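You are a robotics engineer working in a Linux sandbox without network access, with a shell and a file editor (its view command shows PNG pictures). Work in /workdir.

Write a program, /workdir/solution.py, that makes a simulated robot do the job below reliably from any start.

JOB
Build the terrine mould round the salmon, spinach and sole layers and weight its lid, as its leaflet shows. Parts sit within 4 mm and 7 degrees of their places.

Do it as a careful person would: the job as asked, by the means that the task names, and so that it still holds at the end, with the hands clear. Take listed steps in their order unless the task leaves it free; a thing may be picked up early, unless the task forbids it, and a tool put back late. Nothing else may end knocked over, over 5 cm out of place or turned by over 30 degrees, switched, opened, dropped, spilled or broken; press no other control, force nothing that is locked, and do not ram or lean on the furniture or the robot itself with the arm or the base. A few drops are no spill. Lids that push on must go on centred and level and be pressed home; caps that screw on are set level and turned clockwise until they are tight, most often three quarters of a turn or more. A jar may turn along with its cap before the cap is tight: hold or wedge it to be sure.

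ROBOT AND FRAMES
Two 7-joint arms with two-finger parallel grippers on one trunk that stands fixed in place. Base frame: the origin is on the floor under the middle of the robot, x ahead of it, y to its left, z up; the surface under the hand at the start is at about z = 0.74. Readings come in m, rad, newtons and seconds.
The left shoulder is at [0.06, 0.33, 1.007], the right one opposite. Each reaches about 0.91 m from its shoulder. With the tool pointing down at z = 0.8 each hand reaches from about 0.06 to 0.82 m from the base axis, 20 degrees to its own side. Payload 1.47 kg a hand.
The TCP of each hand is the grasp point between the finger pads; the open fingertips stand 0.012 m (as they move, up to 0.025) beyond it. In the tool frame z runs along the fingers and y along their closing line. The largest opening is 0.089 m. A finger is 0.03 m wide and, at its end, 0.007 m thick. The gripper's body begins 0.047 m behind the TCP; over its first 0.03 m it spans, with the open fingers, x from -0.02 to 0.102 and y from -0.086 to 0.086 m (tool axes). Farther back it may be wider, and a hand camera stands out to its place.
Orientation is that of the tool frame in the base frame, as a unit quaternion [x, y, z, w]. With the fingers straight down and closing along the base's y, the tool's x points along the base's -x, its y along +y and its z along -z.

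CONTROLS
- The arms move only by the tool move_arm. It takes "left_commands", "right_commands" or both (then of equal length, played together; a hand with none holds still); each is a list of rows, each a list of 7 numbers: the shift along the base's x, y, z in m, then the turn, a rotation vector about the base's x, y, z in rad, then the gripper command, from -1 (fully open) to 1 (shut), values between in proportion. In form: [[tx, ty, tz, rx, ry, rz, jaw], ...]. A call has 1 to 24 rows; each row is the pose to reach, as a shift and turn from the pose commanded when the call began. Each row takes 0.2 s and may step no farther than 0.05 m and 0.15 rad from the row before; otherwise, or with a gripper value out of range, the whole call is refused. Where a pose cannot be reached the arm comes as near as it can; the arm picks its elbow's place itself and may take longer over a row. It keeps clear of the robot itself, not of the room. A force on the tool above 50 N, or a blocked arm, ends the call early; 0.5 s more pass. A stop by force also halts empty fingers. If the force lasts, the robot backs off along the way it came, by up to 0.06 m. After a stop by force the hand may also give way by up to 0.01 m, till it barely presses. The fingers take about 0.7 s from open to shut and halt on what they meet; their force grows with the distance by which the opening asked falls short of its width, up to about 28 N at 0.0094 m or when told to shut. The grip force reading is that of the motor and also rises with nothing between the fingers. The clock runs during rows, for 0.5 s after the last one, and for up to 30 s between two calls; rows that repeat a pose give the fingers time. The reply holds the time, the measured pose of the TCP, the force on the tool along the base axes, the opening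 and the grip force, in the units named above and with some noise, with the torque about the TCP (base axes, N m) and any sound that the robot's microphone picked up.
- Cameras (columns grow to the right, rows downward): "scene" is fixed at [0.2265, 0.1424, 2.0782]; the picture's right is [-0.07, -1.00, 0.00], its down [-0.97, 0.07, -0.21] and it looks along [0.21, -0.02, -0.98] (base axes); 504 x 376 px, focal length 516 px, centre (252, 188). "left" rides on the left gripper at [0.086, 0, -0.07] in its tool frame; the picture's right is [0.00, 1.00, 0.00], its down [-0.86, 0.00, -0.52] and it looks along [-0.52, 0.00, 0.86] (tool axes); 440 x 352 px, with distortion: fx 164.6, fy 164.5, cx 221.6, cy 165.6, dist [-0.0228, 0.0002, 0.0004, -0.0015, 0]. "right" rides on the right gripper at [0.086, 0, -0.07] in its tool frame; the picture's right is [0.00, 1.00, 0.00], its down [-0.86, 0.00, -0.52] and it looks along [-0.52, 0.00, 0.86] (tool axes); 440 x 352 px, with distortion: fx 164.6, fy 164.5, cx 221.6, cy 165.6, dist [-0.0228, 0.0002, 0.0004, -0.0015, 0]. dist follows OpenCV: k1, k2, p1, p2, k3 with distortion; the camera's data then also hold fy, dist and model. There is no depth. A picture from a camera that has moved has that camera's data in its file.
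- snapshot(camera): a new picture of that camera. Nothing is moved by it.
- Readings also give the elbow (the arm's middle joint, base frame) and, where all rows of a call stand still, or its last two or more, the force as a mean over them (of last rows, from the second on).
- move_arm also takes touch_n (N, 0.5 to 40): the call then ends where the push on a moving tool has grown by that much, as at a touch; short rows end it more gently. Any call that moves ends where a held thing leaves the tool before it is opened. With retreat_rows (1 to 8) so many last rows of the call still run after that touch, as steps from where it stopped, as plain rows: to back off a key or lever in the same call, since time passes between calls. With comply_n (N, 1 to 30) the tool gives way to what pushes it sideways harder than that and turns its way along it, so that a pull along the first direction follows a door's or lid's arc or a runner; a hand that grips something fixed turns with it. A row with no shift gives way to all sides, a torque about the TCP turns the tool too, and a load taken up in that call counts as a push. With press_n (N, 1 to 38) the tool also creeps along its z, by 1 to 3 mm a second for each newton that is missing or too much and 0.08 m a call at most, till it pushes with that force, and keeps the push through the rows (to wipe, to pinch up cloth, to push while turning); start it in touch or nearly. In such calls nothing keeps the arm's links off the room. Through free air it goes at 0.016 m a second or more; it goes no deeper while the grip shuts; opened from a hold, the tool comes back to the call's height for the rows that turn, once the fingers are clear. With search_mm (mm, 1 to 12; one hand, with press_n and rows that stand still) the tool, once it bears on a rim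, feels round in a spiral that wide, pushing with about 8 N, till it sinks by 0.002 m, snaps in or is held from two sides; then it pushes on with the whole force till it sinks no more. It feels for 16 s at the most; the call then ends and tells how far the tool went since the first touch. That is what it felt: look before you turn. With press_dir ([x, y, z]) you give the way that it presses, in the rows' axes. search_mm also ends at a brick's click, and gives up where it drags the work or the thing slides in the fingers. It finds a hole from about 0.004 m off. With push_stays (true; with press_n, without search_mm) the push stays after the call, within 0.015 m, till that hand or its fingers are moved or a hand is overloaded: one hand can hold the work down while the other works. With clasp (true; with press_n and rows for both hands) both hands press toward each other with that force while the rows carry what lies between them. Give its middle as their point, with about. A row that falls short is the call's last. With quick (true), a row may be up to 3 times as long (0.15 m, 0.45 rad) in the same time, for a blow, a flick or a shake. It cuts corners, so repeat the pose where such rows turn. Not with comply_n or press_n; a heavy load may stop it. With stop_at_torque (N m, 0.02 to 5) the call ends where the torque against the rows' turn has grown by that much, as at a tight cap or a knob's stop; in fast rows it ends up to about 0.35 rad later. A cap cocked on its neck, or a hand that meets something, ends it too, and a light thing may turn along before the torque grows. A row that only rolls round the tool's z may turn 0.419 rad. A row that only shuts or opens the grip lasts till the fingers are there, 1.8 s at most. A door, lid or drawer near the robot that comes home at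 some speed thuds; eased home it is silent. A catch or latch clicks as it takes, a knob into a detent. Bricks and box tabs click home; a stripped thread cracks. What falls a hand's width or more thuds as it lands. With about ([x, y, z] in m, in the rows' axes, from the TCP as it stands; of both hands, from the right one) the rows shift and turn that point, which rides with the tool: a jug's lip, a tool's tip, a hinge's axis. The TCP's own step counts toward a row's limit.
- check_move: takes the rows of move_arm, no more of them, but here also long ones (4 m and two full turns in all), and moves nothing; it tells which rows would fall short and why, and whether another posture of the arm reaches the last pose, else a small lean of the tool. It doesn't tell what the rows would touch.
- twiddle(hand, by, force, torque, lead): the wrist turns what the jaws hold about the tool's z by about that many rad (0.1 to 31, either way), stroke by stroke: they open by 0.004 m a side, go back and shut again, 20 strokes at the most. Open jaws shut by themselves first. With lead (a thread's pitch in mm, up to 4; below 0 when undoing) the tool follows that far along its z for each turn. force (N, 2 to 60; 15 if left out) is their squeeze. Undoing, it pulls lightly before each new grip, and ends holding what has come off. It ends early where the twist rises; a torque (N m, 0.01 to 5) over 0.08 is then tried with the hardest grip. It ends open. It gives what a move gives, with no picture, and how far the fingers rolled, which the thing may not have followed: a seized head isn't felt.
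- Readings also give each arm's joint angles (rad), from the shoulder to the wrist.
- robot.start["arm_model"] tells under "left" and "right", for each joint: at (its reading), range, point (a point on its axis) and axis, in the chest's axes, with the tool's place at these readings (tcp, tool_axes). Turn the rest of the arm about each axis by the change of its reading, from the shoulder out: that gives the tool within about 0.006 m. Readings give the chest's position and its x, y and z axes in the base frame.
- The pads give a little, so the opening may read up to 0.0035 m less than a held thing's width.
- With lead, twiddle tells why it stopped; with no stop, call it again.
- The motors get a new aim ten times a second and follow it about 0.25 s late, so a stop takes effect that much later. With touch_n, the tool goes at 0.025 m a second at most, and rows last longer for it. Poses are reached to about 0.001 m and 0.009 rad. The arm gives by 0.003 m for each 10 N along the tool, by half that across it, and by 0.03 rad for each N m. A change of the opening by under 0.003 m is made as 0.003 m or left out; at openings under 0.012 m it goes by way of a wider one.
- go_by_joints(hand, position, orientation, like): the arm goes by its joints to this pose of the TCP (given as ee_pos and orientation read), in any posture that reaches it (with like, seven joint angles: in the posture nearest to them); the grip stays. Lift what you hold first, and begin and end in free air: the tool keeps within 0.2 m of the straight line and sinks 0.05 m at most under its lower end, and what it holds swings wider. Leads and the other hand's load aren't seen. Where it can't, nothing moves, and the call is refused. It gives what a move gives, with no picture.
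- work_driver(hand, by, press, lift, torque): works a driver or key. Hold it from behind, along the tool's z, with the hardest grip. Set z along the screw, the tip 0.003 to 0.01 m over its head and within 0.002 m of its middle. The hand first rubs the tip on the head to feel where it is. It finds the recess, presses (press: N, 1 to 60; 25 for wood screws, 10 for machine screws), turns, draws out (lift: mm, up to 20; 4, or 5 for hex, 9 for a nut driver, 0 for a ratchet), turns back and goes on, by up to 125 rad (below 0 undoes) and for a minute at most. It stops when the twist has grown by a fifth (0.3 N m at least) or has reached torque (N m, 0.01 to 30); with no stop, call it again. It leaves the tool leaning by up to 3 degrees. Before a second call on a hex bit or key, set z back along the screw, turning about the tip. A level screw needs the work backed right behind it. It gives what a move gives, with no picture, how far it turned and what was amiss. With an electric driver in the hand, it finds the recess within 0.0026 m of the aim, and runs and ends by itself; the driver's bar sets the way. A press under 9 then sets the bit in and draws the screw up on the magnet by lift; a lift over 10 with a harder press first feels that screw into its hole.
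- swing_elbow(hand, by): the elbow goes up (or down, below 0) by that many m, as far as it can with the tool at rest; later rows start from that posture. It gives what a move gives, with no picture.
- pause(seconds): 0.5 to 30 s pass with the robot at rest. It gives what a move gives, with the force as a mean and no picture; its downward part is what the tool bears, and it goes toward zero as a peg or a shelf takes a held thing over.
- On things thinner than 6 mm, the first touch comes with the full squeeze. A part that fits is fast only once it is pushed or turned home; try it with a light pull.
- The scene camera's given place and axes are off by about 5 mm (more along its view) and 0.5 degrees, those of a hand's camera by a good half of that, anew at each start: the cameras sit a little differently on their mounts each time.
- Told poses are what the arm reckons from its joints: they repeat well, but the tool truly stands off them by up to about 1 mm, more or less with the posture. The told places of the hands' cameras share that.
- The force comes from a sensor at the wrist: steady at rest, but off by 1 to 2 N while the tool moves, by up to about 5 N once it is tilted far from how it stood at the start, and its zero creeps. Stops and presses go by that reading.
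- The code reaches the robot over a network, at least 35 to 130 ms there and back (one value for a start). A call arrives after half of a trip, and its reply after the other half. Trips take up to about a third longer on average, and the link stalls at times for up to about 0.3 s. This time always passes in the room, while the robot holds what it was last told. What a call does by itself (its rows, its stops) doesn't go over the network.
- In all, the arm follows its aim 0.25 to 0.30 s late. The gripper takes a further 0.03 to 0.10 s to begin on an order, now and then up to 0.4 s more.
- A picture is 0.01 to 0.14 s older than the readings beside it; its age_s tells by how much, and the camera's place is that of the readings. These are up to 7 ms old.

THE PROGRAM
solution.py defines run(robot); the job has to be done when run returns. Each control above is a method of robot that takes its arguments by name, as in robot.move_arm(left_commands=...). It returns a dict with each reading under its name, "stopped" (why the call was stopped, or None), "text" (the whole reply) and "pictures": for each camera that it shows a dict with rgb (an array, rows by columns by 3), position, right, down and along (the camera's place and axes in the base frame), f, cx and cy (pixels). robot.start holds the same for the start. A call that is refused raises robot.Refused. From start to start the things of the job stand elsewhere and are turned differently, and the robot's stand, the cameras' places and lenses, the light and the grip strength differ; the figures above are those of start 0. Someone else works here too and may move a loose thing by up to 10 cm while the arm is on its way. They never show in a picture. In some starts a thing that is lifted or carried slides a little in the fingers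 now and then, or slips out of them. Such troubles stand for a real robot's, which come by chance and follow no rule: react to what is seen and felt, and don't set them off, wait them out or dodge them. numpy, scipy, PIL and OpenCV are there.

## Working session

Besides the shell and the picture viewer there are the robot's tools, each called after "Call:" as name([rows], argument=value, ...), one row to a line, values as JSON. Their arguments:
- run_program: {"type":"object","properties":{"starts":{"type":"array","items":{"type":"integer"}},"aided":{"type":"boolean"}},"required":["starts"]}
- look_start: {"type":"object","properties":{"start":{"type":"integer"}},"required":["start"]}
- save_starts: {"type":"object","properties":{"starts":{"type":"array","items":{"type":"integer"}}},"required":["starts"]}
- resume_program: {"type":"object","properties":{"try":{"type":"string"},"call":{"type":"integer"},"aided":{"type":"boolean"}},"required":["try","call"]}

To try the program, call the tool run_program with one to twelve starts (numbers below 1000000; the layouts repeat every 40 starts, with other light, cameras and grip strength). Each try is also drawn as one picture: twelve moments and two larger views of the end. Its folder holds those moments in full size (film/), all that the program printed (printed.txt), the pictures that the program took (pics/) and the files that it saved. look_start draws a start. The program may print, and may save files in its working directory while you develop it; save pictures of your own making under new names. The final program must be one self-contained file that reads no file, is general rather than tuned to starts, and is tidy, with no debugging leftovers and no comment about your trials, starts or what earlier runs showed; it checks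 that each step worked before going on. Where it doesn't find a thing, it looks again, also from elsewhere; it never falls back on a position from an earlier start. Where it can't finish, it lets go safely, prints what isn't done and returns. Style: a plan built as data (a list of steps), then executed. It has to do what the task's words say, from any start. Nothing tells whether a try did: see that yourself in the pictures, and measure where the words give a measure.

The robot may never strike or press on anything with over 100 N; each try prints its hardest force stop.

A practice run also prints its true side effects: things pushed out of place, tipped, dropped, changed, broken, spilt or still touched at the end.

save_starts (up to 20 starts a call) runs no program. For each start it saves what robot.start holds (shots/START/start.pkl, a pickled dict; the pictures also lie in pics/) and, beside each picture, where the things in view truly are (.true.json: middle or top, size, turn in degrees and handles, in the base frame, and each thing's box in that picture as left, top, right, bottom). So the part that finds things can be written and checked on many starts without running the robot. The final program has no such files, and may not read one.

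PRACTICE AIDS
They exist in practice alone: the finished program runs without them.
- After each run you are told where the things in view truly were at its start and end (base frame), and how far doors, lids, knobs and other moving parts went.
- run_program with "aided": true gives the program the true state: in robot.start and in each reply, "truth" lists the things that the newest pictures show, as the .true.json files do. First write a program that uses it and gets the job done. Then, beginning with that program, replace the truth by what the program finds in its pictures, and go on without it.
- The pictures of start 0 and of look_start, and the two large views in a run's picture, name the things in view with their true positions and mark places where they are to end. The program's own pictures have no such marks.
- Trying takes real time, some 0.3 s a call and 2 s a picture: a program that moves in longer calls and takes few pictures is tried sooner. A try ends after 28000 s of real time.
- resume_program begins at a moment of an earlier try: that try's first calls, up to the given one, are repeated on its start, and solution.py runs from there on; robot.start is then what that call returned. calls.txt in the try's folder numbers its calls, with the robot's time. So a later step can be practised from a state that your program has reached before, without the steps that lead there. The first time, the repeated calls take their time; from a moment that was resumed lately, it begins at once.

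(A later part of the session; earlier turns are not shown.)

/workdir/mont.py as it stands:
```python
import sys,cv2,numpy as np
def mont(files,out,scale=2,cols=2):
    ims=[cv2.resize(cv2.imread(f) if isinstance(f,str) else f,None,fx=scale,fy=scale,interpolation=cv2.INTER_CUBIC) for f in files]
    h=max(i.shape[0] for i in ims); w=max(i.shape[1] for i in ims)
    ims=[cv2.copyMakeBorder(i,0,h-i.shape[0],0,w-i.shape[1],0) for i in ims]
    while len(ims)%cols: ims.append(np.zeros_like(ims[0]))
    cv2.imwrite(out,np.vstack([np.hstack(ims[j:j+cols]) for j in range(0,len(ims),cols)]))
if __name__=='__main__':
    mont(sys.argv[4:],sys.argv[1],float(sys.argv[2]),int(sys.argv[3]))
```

```bash
cd /workdir && cat d3.py && cat dims.py | head -150 && ls runs && cat shots/0/pics/*scene.true.json | head -c 3000
```

```text
from dims import *
par=pickle.load(open('par2.pkl','rb'))
def rect(v,n,z,xr,yr,k=16,plane='xy'):
    v.set(np.array([par[f'{v.hand}{i}'] for i in range(6)]))
    Rm,t=planar(n,z)(par)
    xs=np.arange(xr[0],xr[1],1/k);ys=np.arange(yr[0],yr[1],1/k);X,Y=np.meshgrid(xs,ys)
    P=np.stack([X.ravel(),Y.ravel(),0*X.ravel()],1) if plane=='xy' else np.stack([0*X.ravel(),X.ravel(),yr[1]+yr[0]-Y.ravel()],1)
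    uv=v.proj((P@Rm.T+t)*1e-3).astype(np.float32).reshape(*X.shape,2)
    im=cv2.remap(v.pic['rgb'][...,::-1].copy(),uv[...,0],uv[...,1],cv2.INTER_CUBIC)
    for x in range(int(np.ceil(xr[0])),int(xr[1])):
        if x%2==0: cv2.line(im,(int((x-xr[0])*k),0),(int((x-xr[0])*k),20 if x%10==0 else 8),(0,0,255),1)
        if x%10==0: cv2.putText(im,str(x),(int((x-xr[0])*k)-10,35),0,.5,(0,0,255),1)
    for y in range(int(np.ceil(yr[0])),int(yr[1])):
        yy=int((y-yr[0])*k) if plane=='xy' else int((yr[1]-y)*k)
        if y%2==0: cv2.line(im,(0,yy),(20 if y%10==0 else 8,yy),(0,0,255),1)
        if y%10==0: cv2.putText(im,str(y),(22,yy+5),0,.5,(0,0,255),1)
    return im
if __name__=='__main__':
    a=[rect(V[17],'w1',822,(-96,-60),(-10,10)),rect(V[18],'w1',822,(60,96),(-10,10)),rect(V[19],'w1',822,(60,96),(-10,10)),
    rect(V[11],'l',770,(0,1),(0,1)),]
    a=a[:3]+[rect(V[23],'c',740,(-48,48),(-6,42),6,'yz'),rect(V[25],'l',740,(-48,48),(-6,42),6),rect(V[8],'l',750,(-70,70),(-30,30),4)]
    mont(a,'v/a.png',1,3)
import numpy as np, cv2, pickle
from scipy.spatial.transform import Rotation as Rot
from scipy.ndimage import map_coordinates, gaussian_filter1d
from mont import mont
def rot(w): return Rot.from_rotvec(w).as_matrix()
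class View:
    def __init__(s,pic,hand,width=0.0888):
        s.pic=pic; s.hand=hand; s.img=pic['rgb'].astype(np.float32)
        s.R0=np.array([pic['right'],pic['down'],pic['along']]).T; s.p0=np.array(pic['position'])
        u,_,vt=np.linalg.svd(s.R0); s.R0=u@vt
        s.set(np.zeros(6))
        m=np.ones(s.img.shape[:2],np.uint8); m[280:]=0
        dark=(cv2.GaussianBlur(s.img.max(2),(0,0),1)<50).astype(np.uint8); dark[:180]=0
        m[cv2.dilate(dark,np.ones((9,9),np.uint8))>0]=0
        m[:4]=0;m[:,:4]=0;m[:,-4:]=0
        s.mask=m
    def set(s,c):
        s.R=s.R0@rot(c[3:]*1e-3); s.p=s.p0+s.R0@c[:3]*1e-3
    def proj(s,P):
        q=(P-s.p)@s.R; x=q[:,0]/q[:,2]; y=q[:,1]/q[:,2]; k=s.pic['dist']; r=x*x+y*y
        g=1+k[0]*r+k[1]*r*r
        xd=x*g+2*k[2]*x*y+k[3]*(r+2*x*x); yd=y*g+k[2]*(r+2*y*y)+2*k[3]*x*y
        uv=np.stack([s.pic['f']*xd+s.pic['cx']-PO,s.pic['fy']*yd+s.pic['cy']-PO],1)
        uv[(q[:,2]<0.01)|(r>4)]=-100
        return uv
PO=0.5
def edges(boxes,counts=None):
    C=[];N1=[];N2=[];T=[];RR=[];cnt=[];I=np.eye(3);j=0
    for b in boxes:
        lo=np.array(b[0:6:2],float);hi=np.array(b[1:6:2],float);r=b[6]
        for a in range(3):
            u,v=(a+1)%3,(a+2)%3
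            n=counts[j] if counts else max(1,int((hi[a]-lo[a]-2)/2.5)); j+=1; cnt.append(n)
            t=lo[a]+1+(np.arange(n)+.5)/n*(hi[a]-lo[a]-2)
            for su in(0,1):
                for sv in(0,1):
                    c=np.zeros((n,3));c[:,a]=t;c[:,u]=hi[u]-r if su else lo[u]+r;c[:,v]=hi[v]-r if sv else lo[v]+r
                    C.append(c);N1.append(np.tile(I[u]*(2*su-1),(n,1)));N2.append(np.tile(I[v]*(2*sv-1),(n,1)));T.append(np.tile(I[a],(n,1)));RR.append(np.full(n,r))
    return np.vstack(C),np.vstack(N1),np.vstack(N2),np.vstack(T),np.hstack(RR),cnt
def points(E,cam):
    C,N1,N2,T,r,_=E; v=cam-C; s1=(v*N1).sum(1); s2=(v*N2).sum(1)
    a=np.where(s2<0,-s2,np.where(s1<0,s2,1)); b=np.where(s1<0,-s1,np.where(s2<0,s1,1))
    d=N1*a[:,None]+N2*b[:,None]; d/=np.linalg.norm(d,axis=1)[:,None]+1e-12
    return C+d*r[:,None],(s1>0)|(s2>0),C+(N1+N2)*r[:,None]
def hidden(P,cam,boxes):
    d=cam-P; h=np.zeros(len(P),bool)
    for b in boxes:
        lo=np.array(b[0:6:2])+.05;hi=np.array(b[1:6:2])-.05
        with np.errstate(all='ignore'):
            t0=(lo-P)/d;t1=(hi-P)/d
        a=np.minimum(t0,t1).max(1);z=np.maximum(t0,t1).min(1)
        h|=(a<z)&(z>0)&(a<1)
    return h
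def search(view,uv,nrm,R):
    s=np.arange(-R-2,R+2.01,.25); tg=np.stack([-nrm[:,1],nrm[:,0]],1); prof=0
    for k in(-1.5,-.5,.5,1.5):
        q=(uv[:,None]+nrm[:,None]*s[None,:,None]+tg[:,None]*k).astype(np.float32)
        prof=prof+cv2.remap(view.img,q[...,0],q[...,1],cv2.INTER_CUBIC,borderMode=cv2.BORDER_REPLICATE)/4
    g=np.linalg.norm(gaussian_filter1d(prof,2.5,axis=1,order=1),axis=2)*4
    pk=(g[:,1:-1]>g[:,:-2])&(g[:,1:-1]>=g[:,2:])&(abs(s[1:-1])<=R)
    sc=np.where(pk,g[:,1:-1]*np.exp(-.5*(s[1:-1]/(R*.5))**2),0); i=sc.argmax(1)+1; k=np.arange(len(uv))
    a,b,c=g[k,i-1],g[k,i],g[k,i+1]
    off=s[i]+.25*.5*(a-c)/np.minimum(a-2*b+c,-1e-6)
    return off,np.where(sc.max(1)>0,b,0)
def fit(groups,par,free,Rs=(6,5,4,3,2.5,2,2,2),out=None,prior={}):
    """groups: (boxes_fn(par), pose_fn(par)->(R,t mm), views)"""
    def setc(p,v,i): v.set(np.array([p.get(f'{v.hand}{k}',0.) for k in range(6)])); v.p=v.p+np.array([p.get(f'o{v.id}_{k}',0.) for k in range(3)])*1e-3
    def uvs(p,sel=None,cnts=None):
        res=[];j=0
        for gi,(bf,pf,views) in enumerate(groups):
            B=bf(p);E=edges(B,cnts[gi] if cnts else None);Rm,t=pf(p)
            for v in views:
                setc(p,v,0);cam=(v.p*1e3-t)@Rm
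                Ev=E if sel is None else tuple(x[sel[j]] for x in E[:5])+(0,)
                P,vis,Q=points(Ev,cam); uv=v.proj((P@Rm.T+t)*1e-3)
                if sel is None:
                    u2=v.proj(((P+E[3]*.1)@Rm.T+t)*1e-3)-uv; L=np.linalg.norm(u2,axis=1)+1e-9;u2/=L[:,None]
                    iu=np.clip(uv.round().astype(int),0,[439,351])
                    ok=vis&~hidden(Q,cam,B)&(v.mask[iu[:,1],iu[:,0]]>0)&(L>0.03)
                    res.append((v,np.where(ok)[0],uv[ok],np.stack([-u2[ok,1],u2[ok,0]],1),gi,E[5]))
                else: res.append(uv)
                j+=1
        return res
    for R in Rs:
        M=uvs(par);sel=[m[1] for m in M];cnts={m[4]:m[5] for m in M}
        O=[search(m[0],m[2],m[3],R) if len(m[1]) else (np.zeros(0),np.zeros(0)) for m in M]
        off=np.hstack([o[0] for o in O]);st=np.hstack([o[1] for o in O]);uv0=np.vstack([m[2] for m in M]);N=np.vstack([m[3] for m in M])
        J=np.stack([((np.vstack(uvs({**par,k:par.get(k,0.)+.01},sel,cnts))-uv0)*N).sum(1)/.01 for k in free],1)
        J[abs(J)>100]=0
        x=np.zeros(len(free));w0=np.clip((st-3)/10,0,1)
        pr=np.array([1/prior.get(k,30)**2 for k in free]);cur=np.array([par.get(k,0.) if k in prior else 0 for k in free])
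        for it in range(8):
            r=off-J@x;w=w0/(1+(r/(R*.2))**2)**2/4
            H=J.T@(J*w[:,None])+np.diag(pr);x=np.linalg.solve(H,J.T@(w*off)-pr*cur)
        for k,d in zip(free,x): par[k]=par.get(k,0.)+d
    sd=np.sqrt(np.diag(np.linalg.inv(H)))
    print('med',np.median(abs(r[w0>.5])).round(3),'n',(w0>.5).sum(),' '.join(f'{k}={par[k]:.2f}({s:.2f})' for k,s in zip(free,sd) if k[0]!='o'))
    if out:
        ims={}
        for m in uvs(par):
            if id(m[0]) not in ims: ims[id(m[0])]=cv2.resize(m[0].pic['rgb'][:240,:,::-1],None,fx=4,fy=4,interpolation=cv2.INTER_CUBIC)
            for u in m[2]: cv2.circle(ims[id(m[0])],tuple(((u+.5)*4-.5).round().astype(int)),1,(0,0,255),-1)
        for k,im in enumerate(ims.values()): cv2.imwrite(f'v/{out}{k}.png',im)
    return par
S=pickle.load(open('runs/005_start6/shots.pkl','rb'))
V=[View(s[2],s[1]) for s in S]
for i,v in enumerate(V): v.id=i
def planar(n,z=740): return lambda p:(rot([0,0,np.radians(p[n+'a'])]),np.array([p[n+'x'],p[n+'y'],z+p.get(n+'z',0)]))
def base(p):
    r=p['r']
    B=[(-105,105,-50,50,0,p['ph'],r),(-p['pl'],p['pl'],-p['pw'],p['pw'],p['ph']-2,18,r)]
    for s in(1,-1):
        B.append((-p['rl'],p['rl'],*sorted((s*p['ri'],s*p['ro'])),p['ph']-2,p['rh'],r))
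        B.append((*sorted((s*p['si'],s*p['so'])),-p['sw'],p['sw'],p['ph']-2,p['sh'],r))
    return B
002_start1
004_start0
005_start6
006_start6
007_start0
007_start12
007_start18
007_start2
007_start20
007_start21
007_start29
007_start30
007_start33
007_start38
007_start4
007_start5
{"time_s": 0.0, "things": [{"name": "mould base", "centre": [0.581, 0.084, 0.749], "size": [0.21, 0.1, 0.018], "yaw": -94.0, "tilt": 0, "foot_top_z": [0.74, 0.758], "box": [222, 145, 301, 182]}, {"name": "long wall", "centre": [0.608, 0.348, 0.785], "size": [0.182, 0.012, 0.074], "yaw": -102.0, "tilt": 0, "foot_top_z": [0.748, 0.822], "box": [121, 147, 195, 165]}, {"name": "end wall", "centre": [0.57, 0.402, 0.785], "size": [0.052, 0.004, 0.074], "yaw": -102.0, "tilt": 0, "foot_top_z": [0.748, 0.822], "box": [125, 167, 135, 172]}, {"name": "wall clamp", "centre": [0.429, 0.221, 0.757], "size": [0.012, 0.078, 0.034], "yaw": -28.0, "tilt": 0, "foot_top_z": [0.74, 0.774], "box": [198, 215, 227, 231]}, {"name": "long wall", "centre": [0.655, 0.339, 0.785], "size": [0.182, 0.012, 0.074], "yaw": -102.0, "tilt": 0, "foot_top_z": [0.748, 0.822], "box": [124, 129, 198, 149]}, {"name": "end wall", "centre": [0.552, 0.314, 0.785], "size": [0.052, 0.004, 0.074], "yaw": -102.0, "tilt": 0, "foot_top_z": [0.748, 0.822]}, {"name": "wall clamp", "centre": [0.493, 0.288, 0.761], "size": [0.012, 0.078, 0.034], "yaw": 179.0, "tilt": 6, "foot_top_z": [0.74, 0.783], "box": [178, 196, 201, 202]}, {"name": "salmon layer", "centre": [0.553, -0.154, 0.752], "size": [0.136, 0.048, 0.017], "yaw": -82.0, "tilt": 0, "foot_top_z": [0.744, 0.761], "box": [325, 154, 366, 181]}, {"name": "spinach layer", "centre": [0.63, -0.143, 0.752], "size": [0.136, 0.048, 0.017], "yaw": -82.0, "tilt": 0, "foot_top_z": [0.744, 0.761], "box":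 [317, 125, 371, 154]}, {"name": "sole layer", "centre": [0.476, -0.166, 0.752], "size": [0.136, 0.048, 0.017], "yaw": -82.0, "tilt": 0, "foot_top_z": [0.744, 0.761], "box": [332, 188, 380, 210]}, {"name": "press lid", "centre": [0.445, 0.064, 0.759], "size": [0.133, 0.05, 0.038], "yaw": -83.0, "tilt": 0, "foot_top_z": [0.74, 0.778], "box": [246, 199, 300, 228]}, {"name": "press weight", "centre": [0.689, 0.167, 0.755], "size": [0.038, 0.038, 0.03], "yaw": -133.0, "tilt": 0, "foot_top_z": [0.74, 0.77], "box": [220, 118, 235, 135]}, {"name": "press weight", "centre": [0.702, 0.099, 0.755], "size": [0.038, 0.038, 0.03], "yaw": 13.0, "tilt": 0, "foot_top_z": [0.74, 0.77], "box": [245, 111, 259, 128]}, {"name": "draining rack", "centre": [0.585, 0.353, 0.75], "size": [0.2, 0.19, 0.02], "yaw": -102.0, "tilt": 0, "foot_top_z": [0.74, 0.76], "box": [122, 137, 202, 209]}, {"name": "fillet tray", "centre": [0.553, -0.154, 0.744], "size": [0.18, 0.25, 0.009], "yaw": -82.0, "tilt": 0, "foot_top_z": [0.74, 0.749], "box": [308, 118, 395, 220]}, {"name": "wire rack", "centre": [0.456, 0.59, 0.755], "size": [0.174, 0.106, 0.03], "yaw": -90.0, "tilt": 0, "foot_top_z": [0.74, 0.77], "box": [37, 204, 105, 247]}]}
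```

View /workdir/start0/pics/000_scene.png

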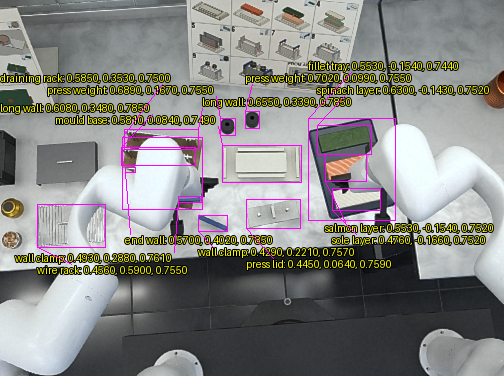

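```bash
cd /workdir && python3 tab.py | head -40 && cat > s1.py <<'E'
import pickle,sys
from mont import mont
i=sys.argv[1]
S,st,cams=pickle.load(open(f'runs/007_start{i}/shots.pkl','rb'))
mont([s[2]['rgb'][:300,:,::-1].copy() for s in S if s[0]=='survey'],'v/a.png',1.6,2)
E
python3 s1.py 0
```

```text
 0 bas 0.58,0.08,-94|rac 0.58,0.35,-102|tra 0.55,-0.15,-82|lid 0.45,0.06,-83|cla 0.43,0.22,-28|cla 0.49,0.29,179T6|wei 0.69,0.17,-133|wei 0.70,0.10,13|
 1 bas 0.62,-0.12,-101|rac 0.52,0.13,-92|tra 0.62,-0.37,-89|lid 0.46,-0.15,-21|cla 0.45,-0.02,-99|cla 0.37,-0.04,-9|wei 0.70,0.19,85|wei 0.67,0.06,33|
 2 bas 0.69,-0.09,-177|rac 0.59,0.13,-109|tra 0.63,-0.35,-90|lid 0.51,-0.12,-76|cla 0.80,0.16,-155|cla 0.50,0.07,-34T6|wei 0.82,-0.30,-177|wei 0.76,-0.21,66|
 3 bas 0.54,0.09,-90|rac 0.50,0.32,-90|tra 0.48,-0.16,-94|lid 0.40,0.14,-25|cla 0.74,0.33,13|cla 0.47,0.45,-132|wei 0.65,0.00,4|wei 0.68,-0.10,41|
 4 bas 0.66,-0.09,92|rac 0.61,0.17,-96|tra 0.61,-0.32,-89|lid 0.79,0.03,88|cla 0.45,-0.01,-105|cla 0.46,0.14,138|wei 0.80,-0.32,-85|wei 0.54,-0.02,-25|
 5 bas 0.46,-0.12,-127|rac 0.45,0.12,-90|tra 0.42,-0.36,-94|lid 0.31,-0.12,91|cla 0.60,0.10,178|cla 0.30,0.09,38|wei 0.61,-0.07,-117|wei 0.62,-0.16,-25|
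 6 bas 0.58,-0.01,-91|rac 0.50,0.21,-90|tra 0.50,-0.27,-87|lid 0.43,-0.08,-10|cla 0.34,0.20,-140|cla 0.42,0.06,-126|wei 0.67,0.24,-98|wei 0.67,-0.25,-16|
 7 bas 0.64,-0.12,-102|rac 0.60,0.12,-90|tra 0.60,-0.36,-90|lid 0.48,-0.15,-179|cla 0.45,0.22,-53|cla 0.47,0.00,-173|wei 0.76,-0.17,-2|wei 0.78,-0.07,-160|
 8 bas 0.62,-0.02,88|rac 0.62,0.25,-87|tra 0.56,-0.28,-86|lid 0.47,-0.09,-110|cla 0.46,0.14,-132|cla 0.74,0.08,157|wei 0.76,-0.01,80|wei 0.47,0.04,-53|
 9 bas 0.59,0.03,-90|rac 0.52,0.29,-82|tra 0.55,-0.19,-92|lid 0.45,-0.01,36|cla 0.71,0.15,38|cla 0.43,0.12,-148|wei 0.71,0.06,165|wei 0.76,-0.21,-99|
10 bas 0.53,0.02,-75|rac 0.51,0.29,-102|tra 0.45,-0.22,-90|lid 0.38,0.02,90|cla 0.38,0.14,-88|cla 0.35,0.25,-156|wei 0.66,0.25,-171|wei 0.67,-0.07,77|
11 bas 0.57,-0.12,-81|rac 0.55,0.12,-90|tra 0.57,-0.37,-89|lid 0.42,-0.09,105|cla 0.40,0.20,-44|cla 0.41,0.05,114|wei 0.70,-0.10,-141|wei 0.71,0.05,69|
12 bas 0.64,-0.09,92|rac 0.57,0.20,-112|tra 0.63,-0.32,-93|lid 0.51,-0.03,-103|cla 0.46,0.28,-35|cla 0.47,0.12,-51T6|wei 0.76,0.01,17|wei 0.77,-0.11,-162|
13 bas 0.62,-0.04,-91|rac 0.55,0.23,-77|tra 0.56,-0.27,-95|lid 0.50,-0.07,104|cla 0.77,0.25,47|cla 0.47,0.07,68|wei 0.76,0.05,-38|wei 0.76,-0.19,-82|
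14 bas 0.63,0.01,169|rac 0.60,0.21,-90|tra 0.63,-0.28,-91|lid 0.46,0.01,83|cla 0.76,0.18,-100|cla 0.44,0.19,115|wei 0.54,-0.13,124|wei 0.73,-0.12,-36|
15 bas 0.62,-0.02,-116|rac 0.60,0.21,-90|tra 0.62,-0.27,-94|lid 0.47,-0.02,-93|cla 0.46,0.32,130|cla 0.74,0.19,-118|wei 0.76,0.05,-64|wei 0.76,0.28,-152|
16 bas 0.64,-0.09,-91|rac 0.61,0.15,-84|tra 0.57,-0.32,-91|lid 0.47,-0.05,-122|cla 0.56,0.30,132|cla 0.45,0.23,39|wei 0.74,-0.29,-8|wei 0.76,-0.09,77|
17 bas 0.57,0.02,-92|rac 0.50,0.27,-90|tra 0.46,-0.21,-99|lid 0.41,-0.01,48|cla 0.34,0.38,81|cla 0.69,0.32,-131|wei 0.67,-0.04,130|wei 0.67,0.22,-107|
18 bas 0.61,0.03,-95|rac 0.56,0.31,-105|tra 0.52,-0.22,-91|lid 0.45,0.00,-1|cla 0.47,0.14,-45|cla 0.41,0.27,179|wei 0.70,-0.18,-113|wei 0.74,0.14,-171|
19 bas 0.59,0.07,-90|rac 0.63,0.35,-88|tra 0.62,-0.18,-93|lid 0.42,0.11,-81|cla 0.42,0.36,-33|cla 0.49,0.14,-21|wei 0.72,0.10,139|wei 0.69,-0.04,-112|
20 bas 0.66,-0.02,-91|rac 0.64,0.21,-83|tra 0.66,-0.28,-89|lid 0.51,-0.05,-54|cla 0.51,0.26,-92T6|cla 0.54,0.11,-35T6|wei 0.81,0.16,-28|wei 0.79,0.01,84|
21 bas 0.68,0.03,-111|rac 0.65,0.27,-94|tra 0.62,-0.23,-91|lid 0.55,0.04,-87|cla 0.48,0.37,-178|cla 0.50,0.17,30|wei 0.83,0.11,-26|wei 0.84,-0.05,-11|
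22 bas 0.59,0.02,-91|rac 0.55,0.27,-90|tra 0.56,-0.23,-89|lid 0.48,0.00,-84|cla 0.41,0.14,-65|cla 0.65,0.41,-172|wei 0.75,0.08,-162|wei 0.75,-0.11,83|
23 bas 0.53,0.08,93|rac 0.50,0.32,-90|tra 0.49,-0.14,-89|lid 0.40,0.07,-106|cla 0.34,0.19,-103|cla 0.33,0.06,-165|wei 0.64,0.35,-162|wei 0.65,0.14,-88|
24 bas 0.64,0.03,-93|rac 0.59,0.27,-91|lid 0.49,0.06,-124|cla 0.45,0.36,148|cla 0.43,0.23,164|wei 0.78,0.00,170|wei 0.78,0.13,74|
25 bas 0.64,-0.02,-97|rac 0.59,0.25,-101|tra 0.58,-0.24,-89|lid 0.49,-0.01,-91|cla 0.44,0.14,-155|cla 0.51,0.14,149T6|wei 0.75,0.08,-66|wei 0.76,0.00,-30|
26 bas 0.69,0.03,-90|rac 0.63,0.25,-90|tra 0.67,-0.21,-79|lid 0.55,-0.01,-131|cla 0.48,0.13,-28|cla 0.53,0.40,-55|wei 0.79,0.19,11|wei 0.80,0.12,-175|
27 bas 0.56,0.07,-90|rac 0.50,0.32,-90|tra 0.52,-0.18,-91|lid 0.45,0.11,-86|cla 0.37,0.09,25|cla 0.68,0.27,44|wei 0.34,0.21,-49|wei 0.69,-0.04,49|
28 bas 0.52,0.02,-91|rac 0.47,0.25,-89|tra 0.47,-0.21,-81|lid 0.38,0.01,-122|cla 0.63,0.28,-78|cla 0.34,0.23,173|wei 0.69,0.06,73|wei 0.67,-0.02,-36|
29 bas 0.49,-0.09,93|rac 0.54,0.20,-116|tra 0.49,-0.31,-90|lid 0.35,0.10,101|cla 0.36,0.28,20|cla 0.61,0.04,-79|wei 0.66,-0.31,174|wei 0.60,-0.08,174|
30 bas 0.66,-0.02,-86|rac 0.59,0.26,-84|tra 0.57,-0.28,-92|lid 0.47,-0.05,-65|cla 0.47,0.29,-152T100|cla 0.75,0.14,-53|wei 0.76,-0.10,0|wei 0.55,0.07,-150|
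31 bas 0.59,-0.03,-87|rac 0.54,0.23,-93|tra 0.60,-0.27,-97|lid 0.42,0.03,-68|cla 0.69,0.17,-31|cla 0.38,0.17,-130|wei 0.71,0.07,24|wei 0.73,-0.07,-125|
32 bas 0.54,-0.09,-87|rac 0.51,0.17,-84|tra 0.48,-0.32,-92|lid 0.42,-0.08,72|cla 0.34,0.15,132|cla 0.65,-0.10,158|wei 0.67,-0.22,70|wei 0.76,0.10,13|
33 bas 0.66,-0.14,-40|lid 0.47,-0.14,62|cla 0.73,0.17,-7|cla 0.45,-0.02,-37|wei 0.75,0.07,-146|wei 0.74,0.00,-109|
34 bas 0.53,0.00,-88|rac 0.56,0.27,-100|tra 0.52,-0.23,-87|lid 0.40,-0.01,-141|cla 0.41,0.32,-32|cla 0.42,0.13,-175|wei 0.68,0.06,-124|wei 0.66,-0.01,-173|
35 bas 0.50,-0.14,-88|rac 0.47,0.10,-87|lid 0.37,-0.19,-76|cla 0.41,0.24,106|cla 0.35,0.05,130T6|wei 0.70,-0.18,170|wei 0.59,-0.04,-84|
36 bas 0.61,-0.02,-92|rac 0.62,0.24,-92|lid 0.48,-0.04,91|cla 0.47,0.10,-29|cla 0.46,0.24,-164|wei 0.81,0.15,13|wei 0.71,-0.11,-114|
37 bas 0.65,0.04,-88|rac 0.60,0.27,-90|tra 0.57,-0.21,-81|lid 0.53,0.03,110|cla 0.44,0.15,168|cla 0.74,0.17,163|wei 0.77,-0.10,-95|wei 0.77,0.02,-29|
38 bas 0.52,-0.14,-84|rac 0.43,0.10,-89|tra 0.42,-0.37,-89|lid 0.40,-0.18,78|cla 0.60,0.13,43|cla 0.28,0.14,133|wei 0.62,0.05,131|wei 0.69,-0.36,-31|
39 bas 0.65,-0.14,-94|rac 0.65,0.13,-83|tra 0.62,-0.35,-91|lid 0.48,-0.16,-3|cla 0.46,0.18,68|cla 0.52,0.01,-4|wei 0.76,-0.05,-130|wei 0.51,-0.07,-162|
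```

View /workdir/v/a.png

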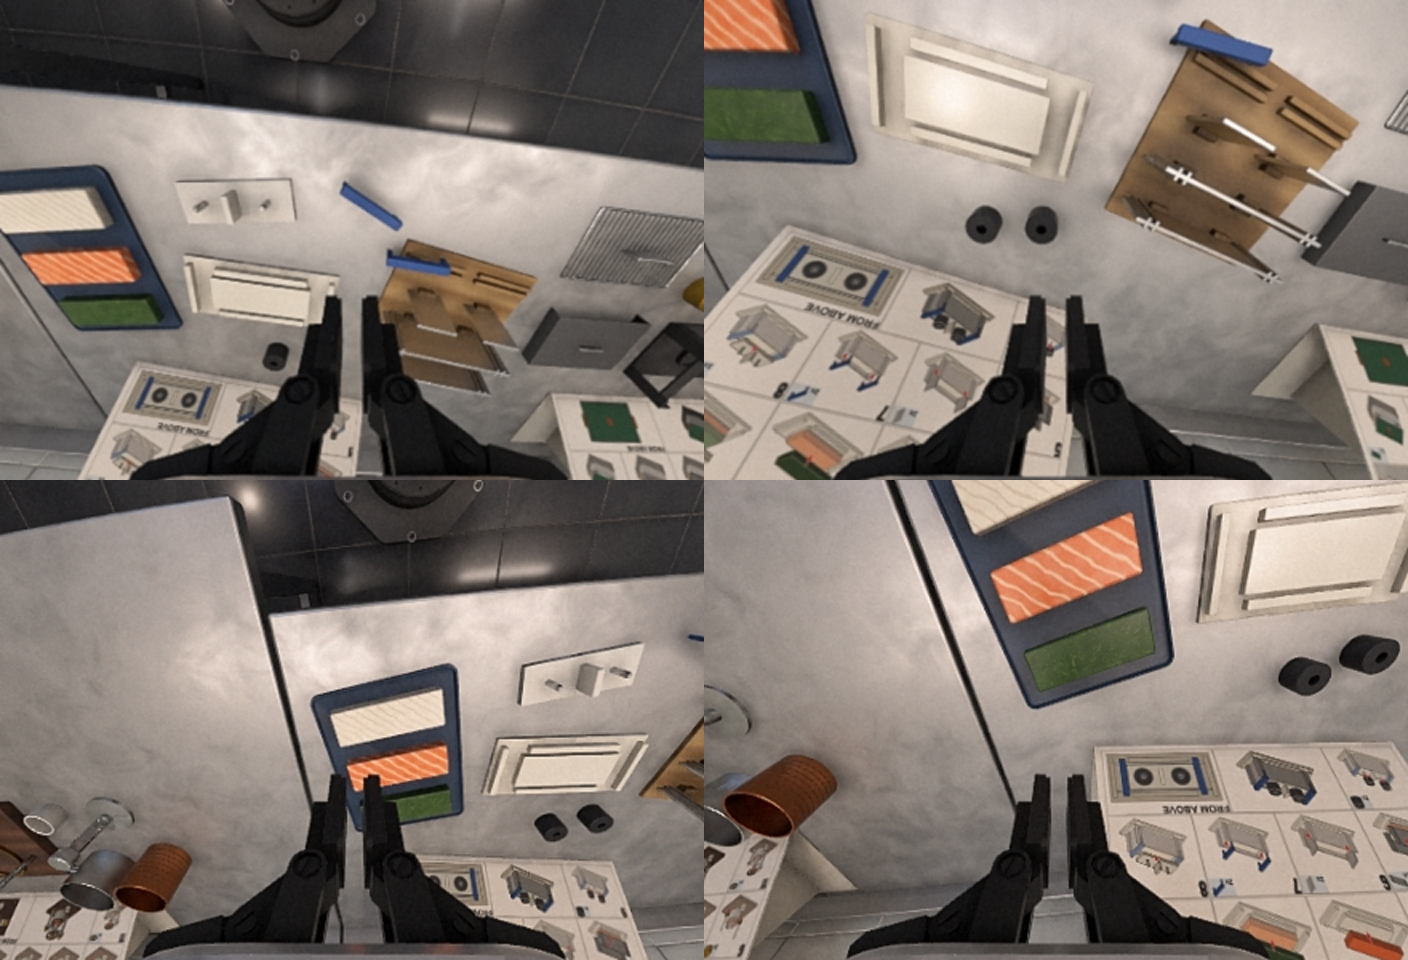

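```bash
cd /workdir && python3 -c "
import pickle
p=pickle.load(open('par2.pkl','rb'));print({k:round(float(v),2) for k,v in p.items() if k[0]!='o'})"; sed -n 1,40p d2.py | cut -c1-260; python3 tab.py | sed -n 41,75p | cut -c1-200; ls runs/007_start0 runs/007_start0/pics | head -40; cat runs/007_start0/pics/*_left.json | head -c 700
```

```text
{'bx': 575.76, 'by': -14.05, 'ba': -91.44, 'ph': 7.64, 'pl': 67.69, 'pw': 26.7, 'rl': 62.01, 'ri': 31.74, 'ro': 41.15, 'rh': 17.32, 'si': 92.08, 'so': 100.03, 'sw': 40.62, 'sh': 18.31, 'r': 0.5, 'left0': 0.66, 'left1': 0.42, 'left2': -0.45, 'left3': -1.38, 'left4': 1.64, 'left5': -0.22, 'right0': 0.03, 'right1': -2.08, 'right2': -3.55, 'right3': 0.56, 'right4': -0.9, 'right5': 5.25, 'wr': 0.4, 'wl': 90.77, 'wt': 1.68, 'a0': 68.33, 'a1': 71.92, 'a2': 77.33, 'a3': 79.76, 'aw': 5.68, 'el': 26.15, 'et': 1.81, 'cw': 5.91, 'cl': 38.92, 'cb': 23.59, 'gw': 1.8, 'gi': 32.22, 'go': 38.95, 'll': 66.41, 'lw': 25.17, 'lh': 9.76, 'tt': 3.99, 'tw': 15.08, 'yl': 69.06, 'yw': 24.39, 'yh': 15.58, 'yr': 2.74, 'kl': 99.86, 'kw': 94.84, 'w1x': 518.97, 'w1y': 214.86, 'w1a': -89.96, 'w2x': 566.73, 'w2y': 214.67, 'w2a': -89.96, 'e1x': 470.78, 'e1y': 259.88, 'e1a': -89.93, 'e2x': 470.88, 'e2y': 169.97, 'e2a': -90.03, 'cx': 422.3, 'cy': 59.22, 'ca': -126.06, 'lx': 428.85, 'ly': -83.7, 'la': -9.98, 'y1x': 496.05, 'y1y': -273.54, 'y1a': -87.19, 'y2x': 575.05, 'y2y': -269.74, 'y2a': -87.1, 'y3x': 417.54, 'y3y': -277.6, 'y3a': -87.09, 'kx': 494.73, 'ky': 214.67, 'ka': -89.95}
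from dims import *
import dims,sys
G=float(sys.argv[1])
for v in V: v.img=(v.img/180)**G*180/G
par=pickle.load(open('par1.pkl','rb'))
par={k:v for k,v in par.items() if k[0]!='o'}
def lw(p):
    r=p['wr'];B=[(-p['wl'],p['wl'],-p['wt'],p['wt'],0,74,r)]
    for s in(1,-1):
        B.append((*sorted((s*p['a0'],s*p['a1'])),-p['aw'],p['aw'],0,74,r))
        B.append((*sorted((s*p['a2'],s*p['a3'])),-p['aw'],p['aw'],0,74,r))
    return B
def ew(p): return [(-p['el'],p['el'],-p['et'],p['et'],0,74,p['wr'])]
def clamp(p):
    return [(-p['cw'],p['cw'],-p['cl'],p['cl'],p['cb'],34,1)]+[(-p['gw'],p['gw'],*sorted((s*p['gi'],s*p['go'])),0,p['cb']+2,.5) for s in(1,-1)]
def lid(p): return [(-p['ll'],p['ll'],-p['lw'],p['lw'],0,p['lh'],.5),(-p['tt'],p['tt'],-p['tw'],p['tw'],p['lh']-1,38,.8)]
def layer(p): return [(-p['yl'],p['yl'],-p['yw'],p['yw'],0,p['yh'],p['yr'])]
def rack(p): return [(-p['kl'],p['kl'],-p['kw'],p['kw'],0,8,.7)]
par.update(wr=.4,wl=91,wt=2,a0=69,a1=72,a2=77.5,a3=80.5,aw=6,el=26,et=2,cw=6,cl=39,cb=24,gw=2,gi=32,go=38,ll=66.5,lw=25,lh=8,tt=4,tw=16,yl=68,yw=24,yh=17,yr=1.5,kl=100,kw=95)
for n,(x,y,a) in dict(w1=(520,215,-90),w2=(568,215,-90),e1=(472,260,-90),e2=(472,170,-90),c=(423,59,-126),l=(430,-83,-10),y1=(497,-273,-87),y2=(575,-268,-87),y3=(419,-277,-87),k=(496,215,-90)).items():
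    par.update({n+'x':x-.7,n+'y':y,n+'a':a})
W=lambda *i:[V[k] for k in i]
g=[(base,planar('b'),W(0,1,2,3,4,5,6,25,26,27)),(lw,planar('w1',748),W(16,17,18,19,20,21)),(lw,planar('w2',748),W(16,17,18,19,20,21)),
   (ew,planar('e1',748),W(16,19,20,21)),(ew,planar('e2',748),W(16,19,20,21)),(clamp,planar('c'),W(7,9,22,23,24,25,26)),(lid,planar('l'),W(4,5,7,8,9,25)),
   (layer,planar('y1',744),W(12,13,14)),(layer,planar('y2',744),W(12,13,14)),(layer,planar('y3',744),W(12,13,14)),(rack,planar('k'),W(16,19,20,21))]
cam=[f'{h}{k}' for h in('left','right') for k in range(6)]
prior={k:(3 if int(k[-1])<3 else 5) for k in cam}
poses=[n+k for n in 'b w1 w2 e1 e2 c l y1 y2 y3 k'.split() for k in 'xya']
fit(g,par,poses+cam,prior=prior,Rs=(6,5,4,3))
D='ph pl pw rl ri ro rh si so sw sh wl wt a0 a1 a2 a3 aw el et cw cl cb gw gi go ll lw lh tt tw yl yw yh yr kl kw'.split()
fit(g,par,poses+cam+D,prior=prior,out='o',Rs=(4,3,3,2,2,2))
pickle.dump(par,open('par2.pkl','wb'))
mould base {((0.21, 0.1, 0.018), 0.74)}
long wall {((0.182, 0.012, 0.074), 0.748)}
end wall {((0.052, 0.004, 0.074), 0.748)}
wall clamp {((0.012, 0.078, 0.034), 0.74)}
salmon layer {((0.136, 0.048, 0.017), 0.744)}
spinach layer {((0.136, 0.048, 0.017), 0.744)}
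sole layer {((0.136, 0.048, 0.017), 0.744)}
press lid {((0.133, 0.05, 0.038), 0.74)}
press weight {((0.038, 0.038, 0.03), 0.74)}
draining rack {((0.2, 0.19, 0.02), 0.74)}
fillet tray {((0.18, 0.25, 0.009), 0.74)}
wire rack {((0.174, 0.106, 0.03), 0.74)}
drip plate {((0.153, 0.106, 0.034), 0.74)}
strainer basket {((0.082, 0.082, 0.082), 0.74)}
fish terrine leaflet {((0.42, 0.193, 0.265), 0.74)}
sardine {((0.136, 0.028, 0.016), 0.744)}
sardine tray {((0.16, 0.125, 0.009), 0.74)}
press ram {((0.073, 0.073, 0.098), 0.74)}
0 [0.4683, 0.2735, 0.9845] [0.4466, -0.121, 1.0235] [0.2265 0.1424 2.0782] 516.5 (376, 504, 3) 164.6 221.6 165.6 164.6 [-0.0228  0.0002] [-0.0002, -0.0002, 1.0071]
1 [0.3881, 0.0499, 1.0876] [0.4245, -0.2479, 1.0075] [ 0.3014 -0.2492  1.8085] 471.5 (376, 504, 3) 164.6 221.6 165.6 164.6 [-0.0228  0.0002] [-0.0002, 0.0001, 1.0068]
2 [0.4368, 0.1515, 1.0668] [0.3965, -0.2396, 1.0403] [ 0.3751 -0.3027  1.7354] 322.1 (376, 504, 3) 164.6 221.6 165.6 164.6 [-0.0228  0.0002] [0.0001, 0.0, 1.0069]
3 [0.4792, 0.3992, 1.0664] [0.4497, -0.1094, 1.0234] [0.2638 0.2518 1.7636] 418.1 (376, 504, 3) 164.6 221.6 165.6 164.6 [-0.0228  0.0002] [0.0, -0.0001, 1.0071]
4 [0.3841, 0.0763, 1.0597] [0.4198, -0.1952, 1.0435] [ 0.4416 -0.1649  1.7871] 457.4 (376, 504, 3) 164.6 221.6 165.6 164.6 [-0.0228  0.0002] [-0.0001, -0.0001, 1.007]
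5 [0.3888, 0.0449, 1.048] [0.4019, -0.2276, 1.0798] [-0.0143  0.0825  2.0381] 516.5 (376, 504, 3) 164.6 221.6 165.6 164.6 [-0.0228  0.0002] [-0.0, 0.0, 1.0069]
6 [0.4298, 0.1717, 0.999] [0.4064, -0.2219, 1.0794] [ 0.1528 -0.0354  1.7362] 391.7 (376, 504, 3) 164.6 221.6 165.6 164.6 [-0.0228  0.0002] [-0.0002, -0.0001, 1.0068]
7 [0.5607, 0.195, 0.9834] [0.4601, -0.2357, 0.9843] [ 0.4152 -0.2297  1.7881] 356.8 (376, 504, 3) 164.6 221.6 165.6 164.6 [-0.0228  0.0002] [0.0002, 0.0001, 1.007]
8 [0.4143, 0.2066, 1.0437] [0.371, -0.1263, 1.073] [ 0.3749 -0.1046  1.7894] 332.2 (376, 504, 3) 164.6 221.6 165.6 164.6 [-0.0228  0.0002] [0.0001, 0.0, 1.007]
9 [0.421, 0.1937, 1.0664] [0.5851, -0.2946, 0.9971] [ 0.3595 -0.0299  1.7927] 408.6 (376, 504, 3) 164.6 221.6 165.6 164.6 [-0.0228  0.0002] [0.0, -0.0001, 1.0072]
10 [0.4162, 0.2, 1.0625] [0.595, -0.2636, 0.9826] [ 0.1655 -0.0897  1.7288] 328.8 (376, 504, 3) 164.6 221.6 165.6 164.6 [-0.0228  0.0002] [-0.0001, -0.0001, 1.007]
11 [0.3832, 0.0798, 1.0674] [0.3955, -0.2403, 1.0674] [ 0.313  -0.218   1.8035] 374.0 (376, 504, 3) 164.6 221.6 165.6 164.6 [-0.0228  0.0002] [-0.0001, 0.0, 1.007]
12 [0.441, 0.1405, 0.99] [0.3953, -0.2405, 1.0598] [ 0.3035 -0.2876  1.7629] 415.0 (376, 504, 3) 164.6 221.6 165.6 164.6 [-0.0228  0.0002] [-0.0, 0.0001, 1.0071]
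13 [0.4369, 0.1512, 1.0616] [0.4298, -0.172, 1.0356] [ 0.4057 -0.3077  1.7118] 339.5 (376, 504, 3) 164.6 221.6 165.6 164.6 [-0.0228  0.0002] [-0.0001, 0.0001, 1.007]
14 [0.427, 0.1791, 1.0035] [0.4208, -0.193, 1.0521] [ 0.3906 -0.1861  1.777 ] 419.6 (376, 504, 3) 164.6 221.6 165.6 164.6 [-0.0228  0.0002] [-0.0, 0.0, 1.0071]
15 [0.476, 0.2425, 1.0012] [0.4491, -0.1116, 1.0104] [ 0.1881 -0.2974  2.1152] 516.5 (376, 504, 3) 164.6 221.6 165.6 164.6 [-0.0228  0.0002] [-0.0002, -0.0, 1.0072]
16 [0.4405, 0.1421, 1.0013] [0.4174, -0.1998, 1.0703] [0.4    0.2789 1.7471] 380.1 (376, 504, 3) 164.6 221.6 165.6 164.6 [-0.0228  0.0002] [-0.0001, -0.0, 1.007]
runs/007_start0:
calls.txt
film
film.png
pics
printed.txt
shots.pkl
solution.py

runs/007_start0/pics:
000_left.json
000_left.png
000_right.json
000_right.png
000_scene.json
000_scene.png
005_left.json
005_left.png
007_left.json
007_left.png
009_left.json
009_left.png
012_left.json
012_left.png
014_left.json
014_left.png
019_right.json
019_right.png
022_right.json
022_right.png
024_right.json
024_right.png
027_right.json
027_right.png
029_right.json
029_right.png
{"position": [0.3824, 0.2741, 1.0543], "right": [-0.0009, 1.0, 0.0041], "down": [0.8554, -0.0013, 0.518], "along": [0.518, 0.004, -0.8554], "f": 164.6, "cx": 221.6, "cy": 165.6, "fy": 164.5, "dist": [-0.0228, 0.0002, 0.0004, -0.0015, 0], "model": "radial", "age_s": 0.052}{"position": [0.3353, 0.1914, 1.0501], "right": [-0.106, 0.9943, 0.0034], "down": [0.8532, 0.0893, 0.5138], "along": [0.5106, 0.0573, -0.8579], "f": 164.6, "cx": 221.6, "cy": 165.6, "fy": 164.5, "dist": [-0.0228, 0.0002, 0.0004, -0.0015, 0], "model": "radial", "age_s": 0.048}{"position": [0.5656, 0.1641, 1.0502], "right": [-0.1989, 0.9801, -0.0055], "down": [0.8399, 0.1734, 0.5143], "along": [0.5049, 0.0977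, -0.8576], "f": 1
```

```bash
cd /workdir && python3 - <<'E'
import pickle
from mont import mont
S=pickle.load(open('runs/006_start6/shots.pkl','rb'))
print([(i,s[0],s[1],s[3]) for i,s in enumerate(S)])
mont([S[i][2]['rgb'][:300,:,::-1].copy() for i in (1,3,5,9,13,19)],'v/a.png',1.5,2)
E
```

```text
[(0, 'pre', 'right', 0.0624), (1, 'at', 'right', 0.0624), (2, 'held', 'right', 0.0463), (3, 'held', 'right', 0.0463), (4, 'held', 'right', 0.0463), (5, 'rel', 'right', 0.0564), (6, 'after', 'right', 0.0564), (7, 'pre', 'left', 0.0237), (8, 'at', 'left', 0.0237), (9, 'grip', 'left', 0.0041), (10, 'held', 'left', 0.0041), (11, 'held', 'left', 0.0041), (12, 'held', 'left', 0.0041), (13, 'held', 'left', 0.0041), (14, 'held', 'left', 0.0041), (15, 'rel', 'left', 0.016), (16, 'after', 'left', 0.016), (17, 'pre', 'left', 0.0239), (18, 'at', 'left', 0.0239), (19, 'held', 'left', 0.0041), (20, 'held', 'left', 0.0041), (21, 'held', 'left', 0.0041)]
```

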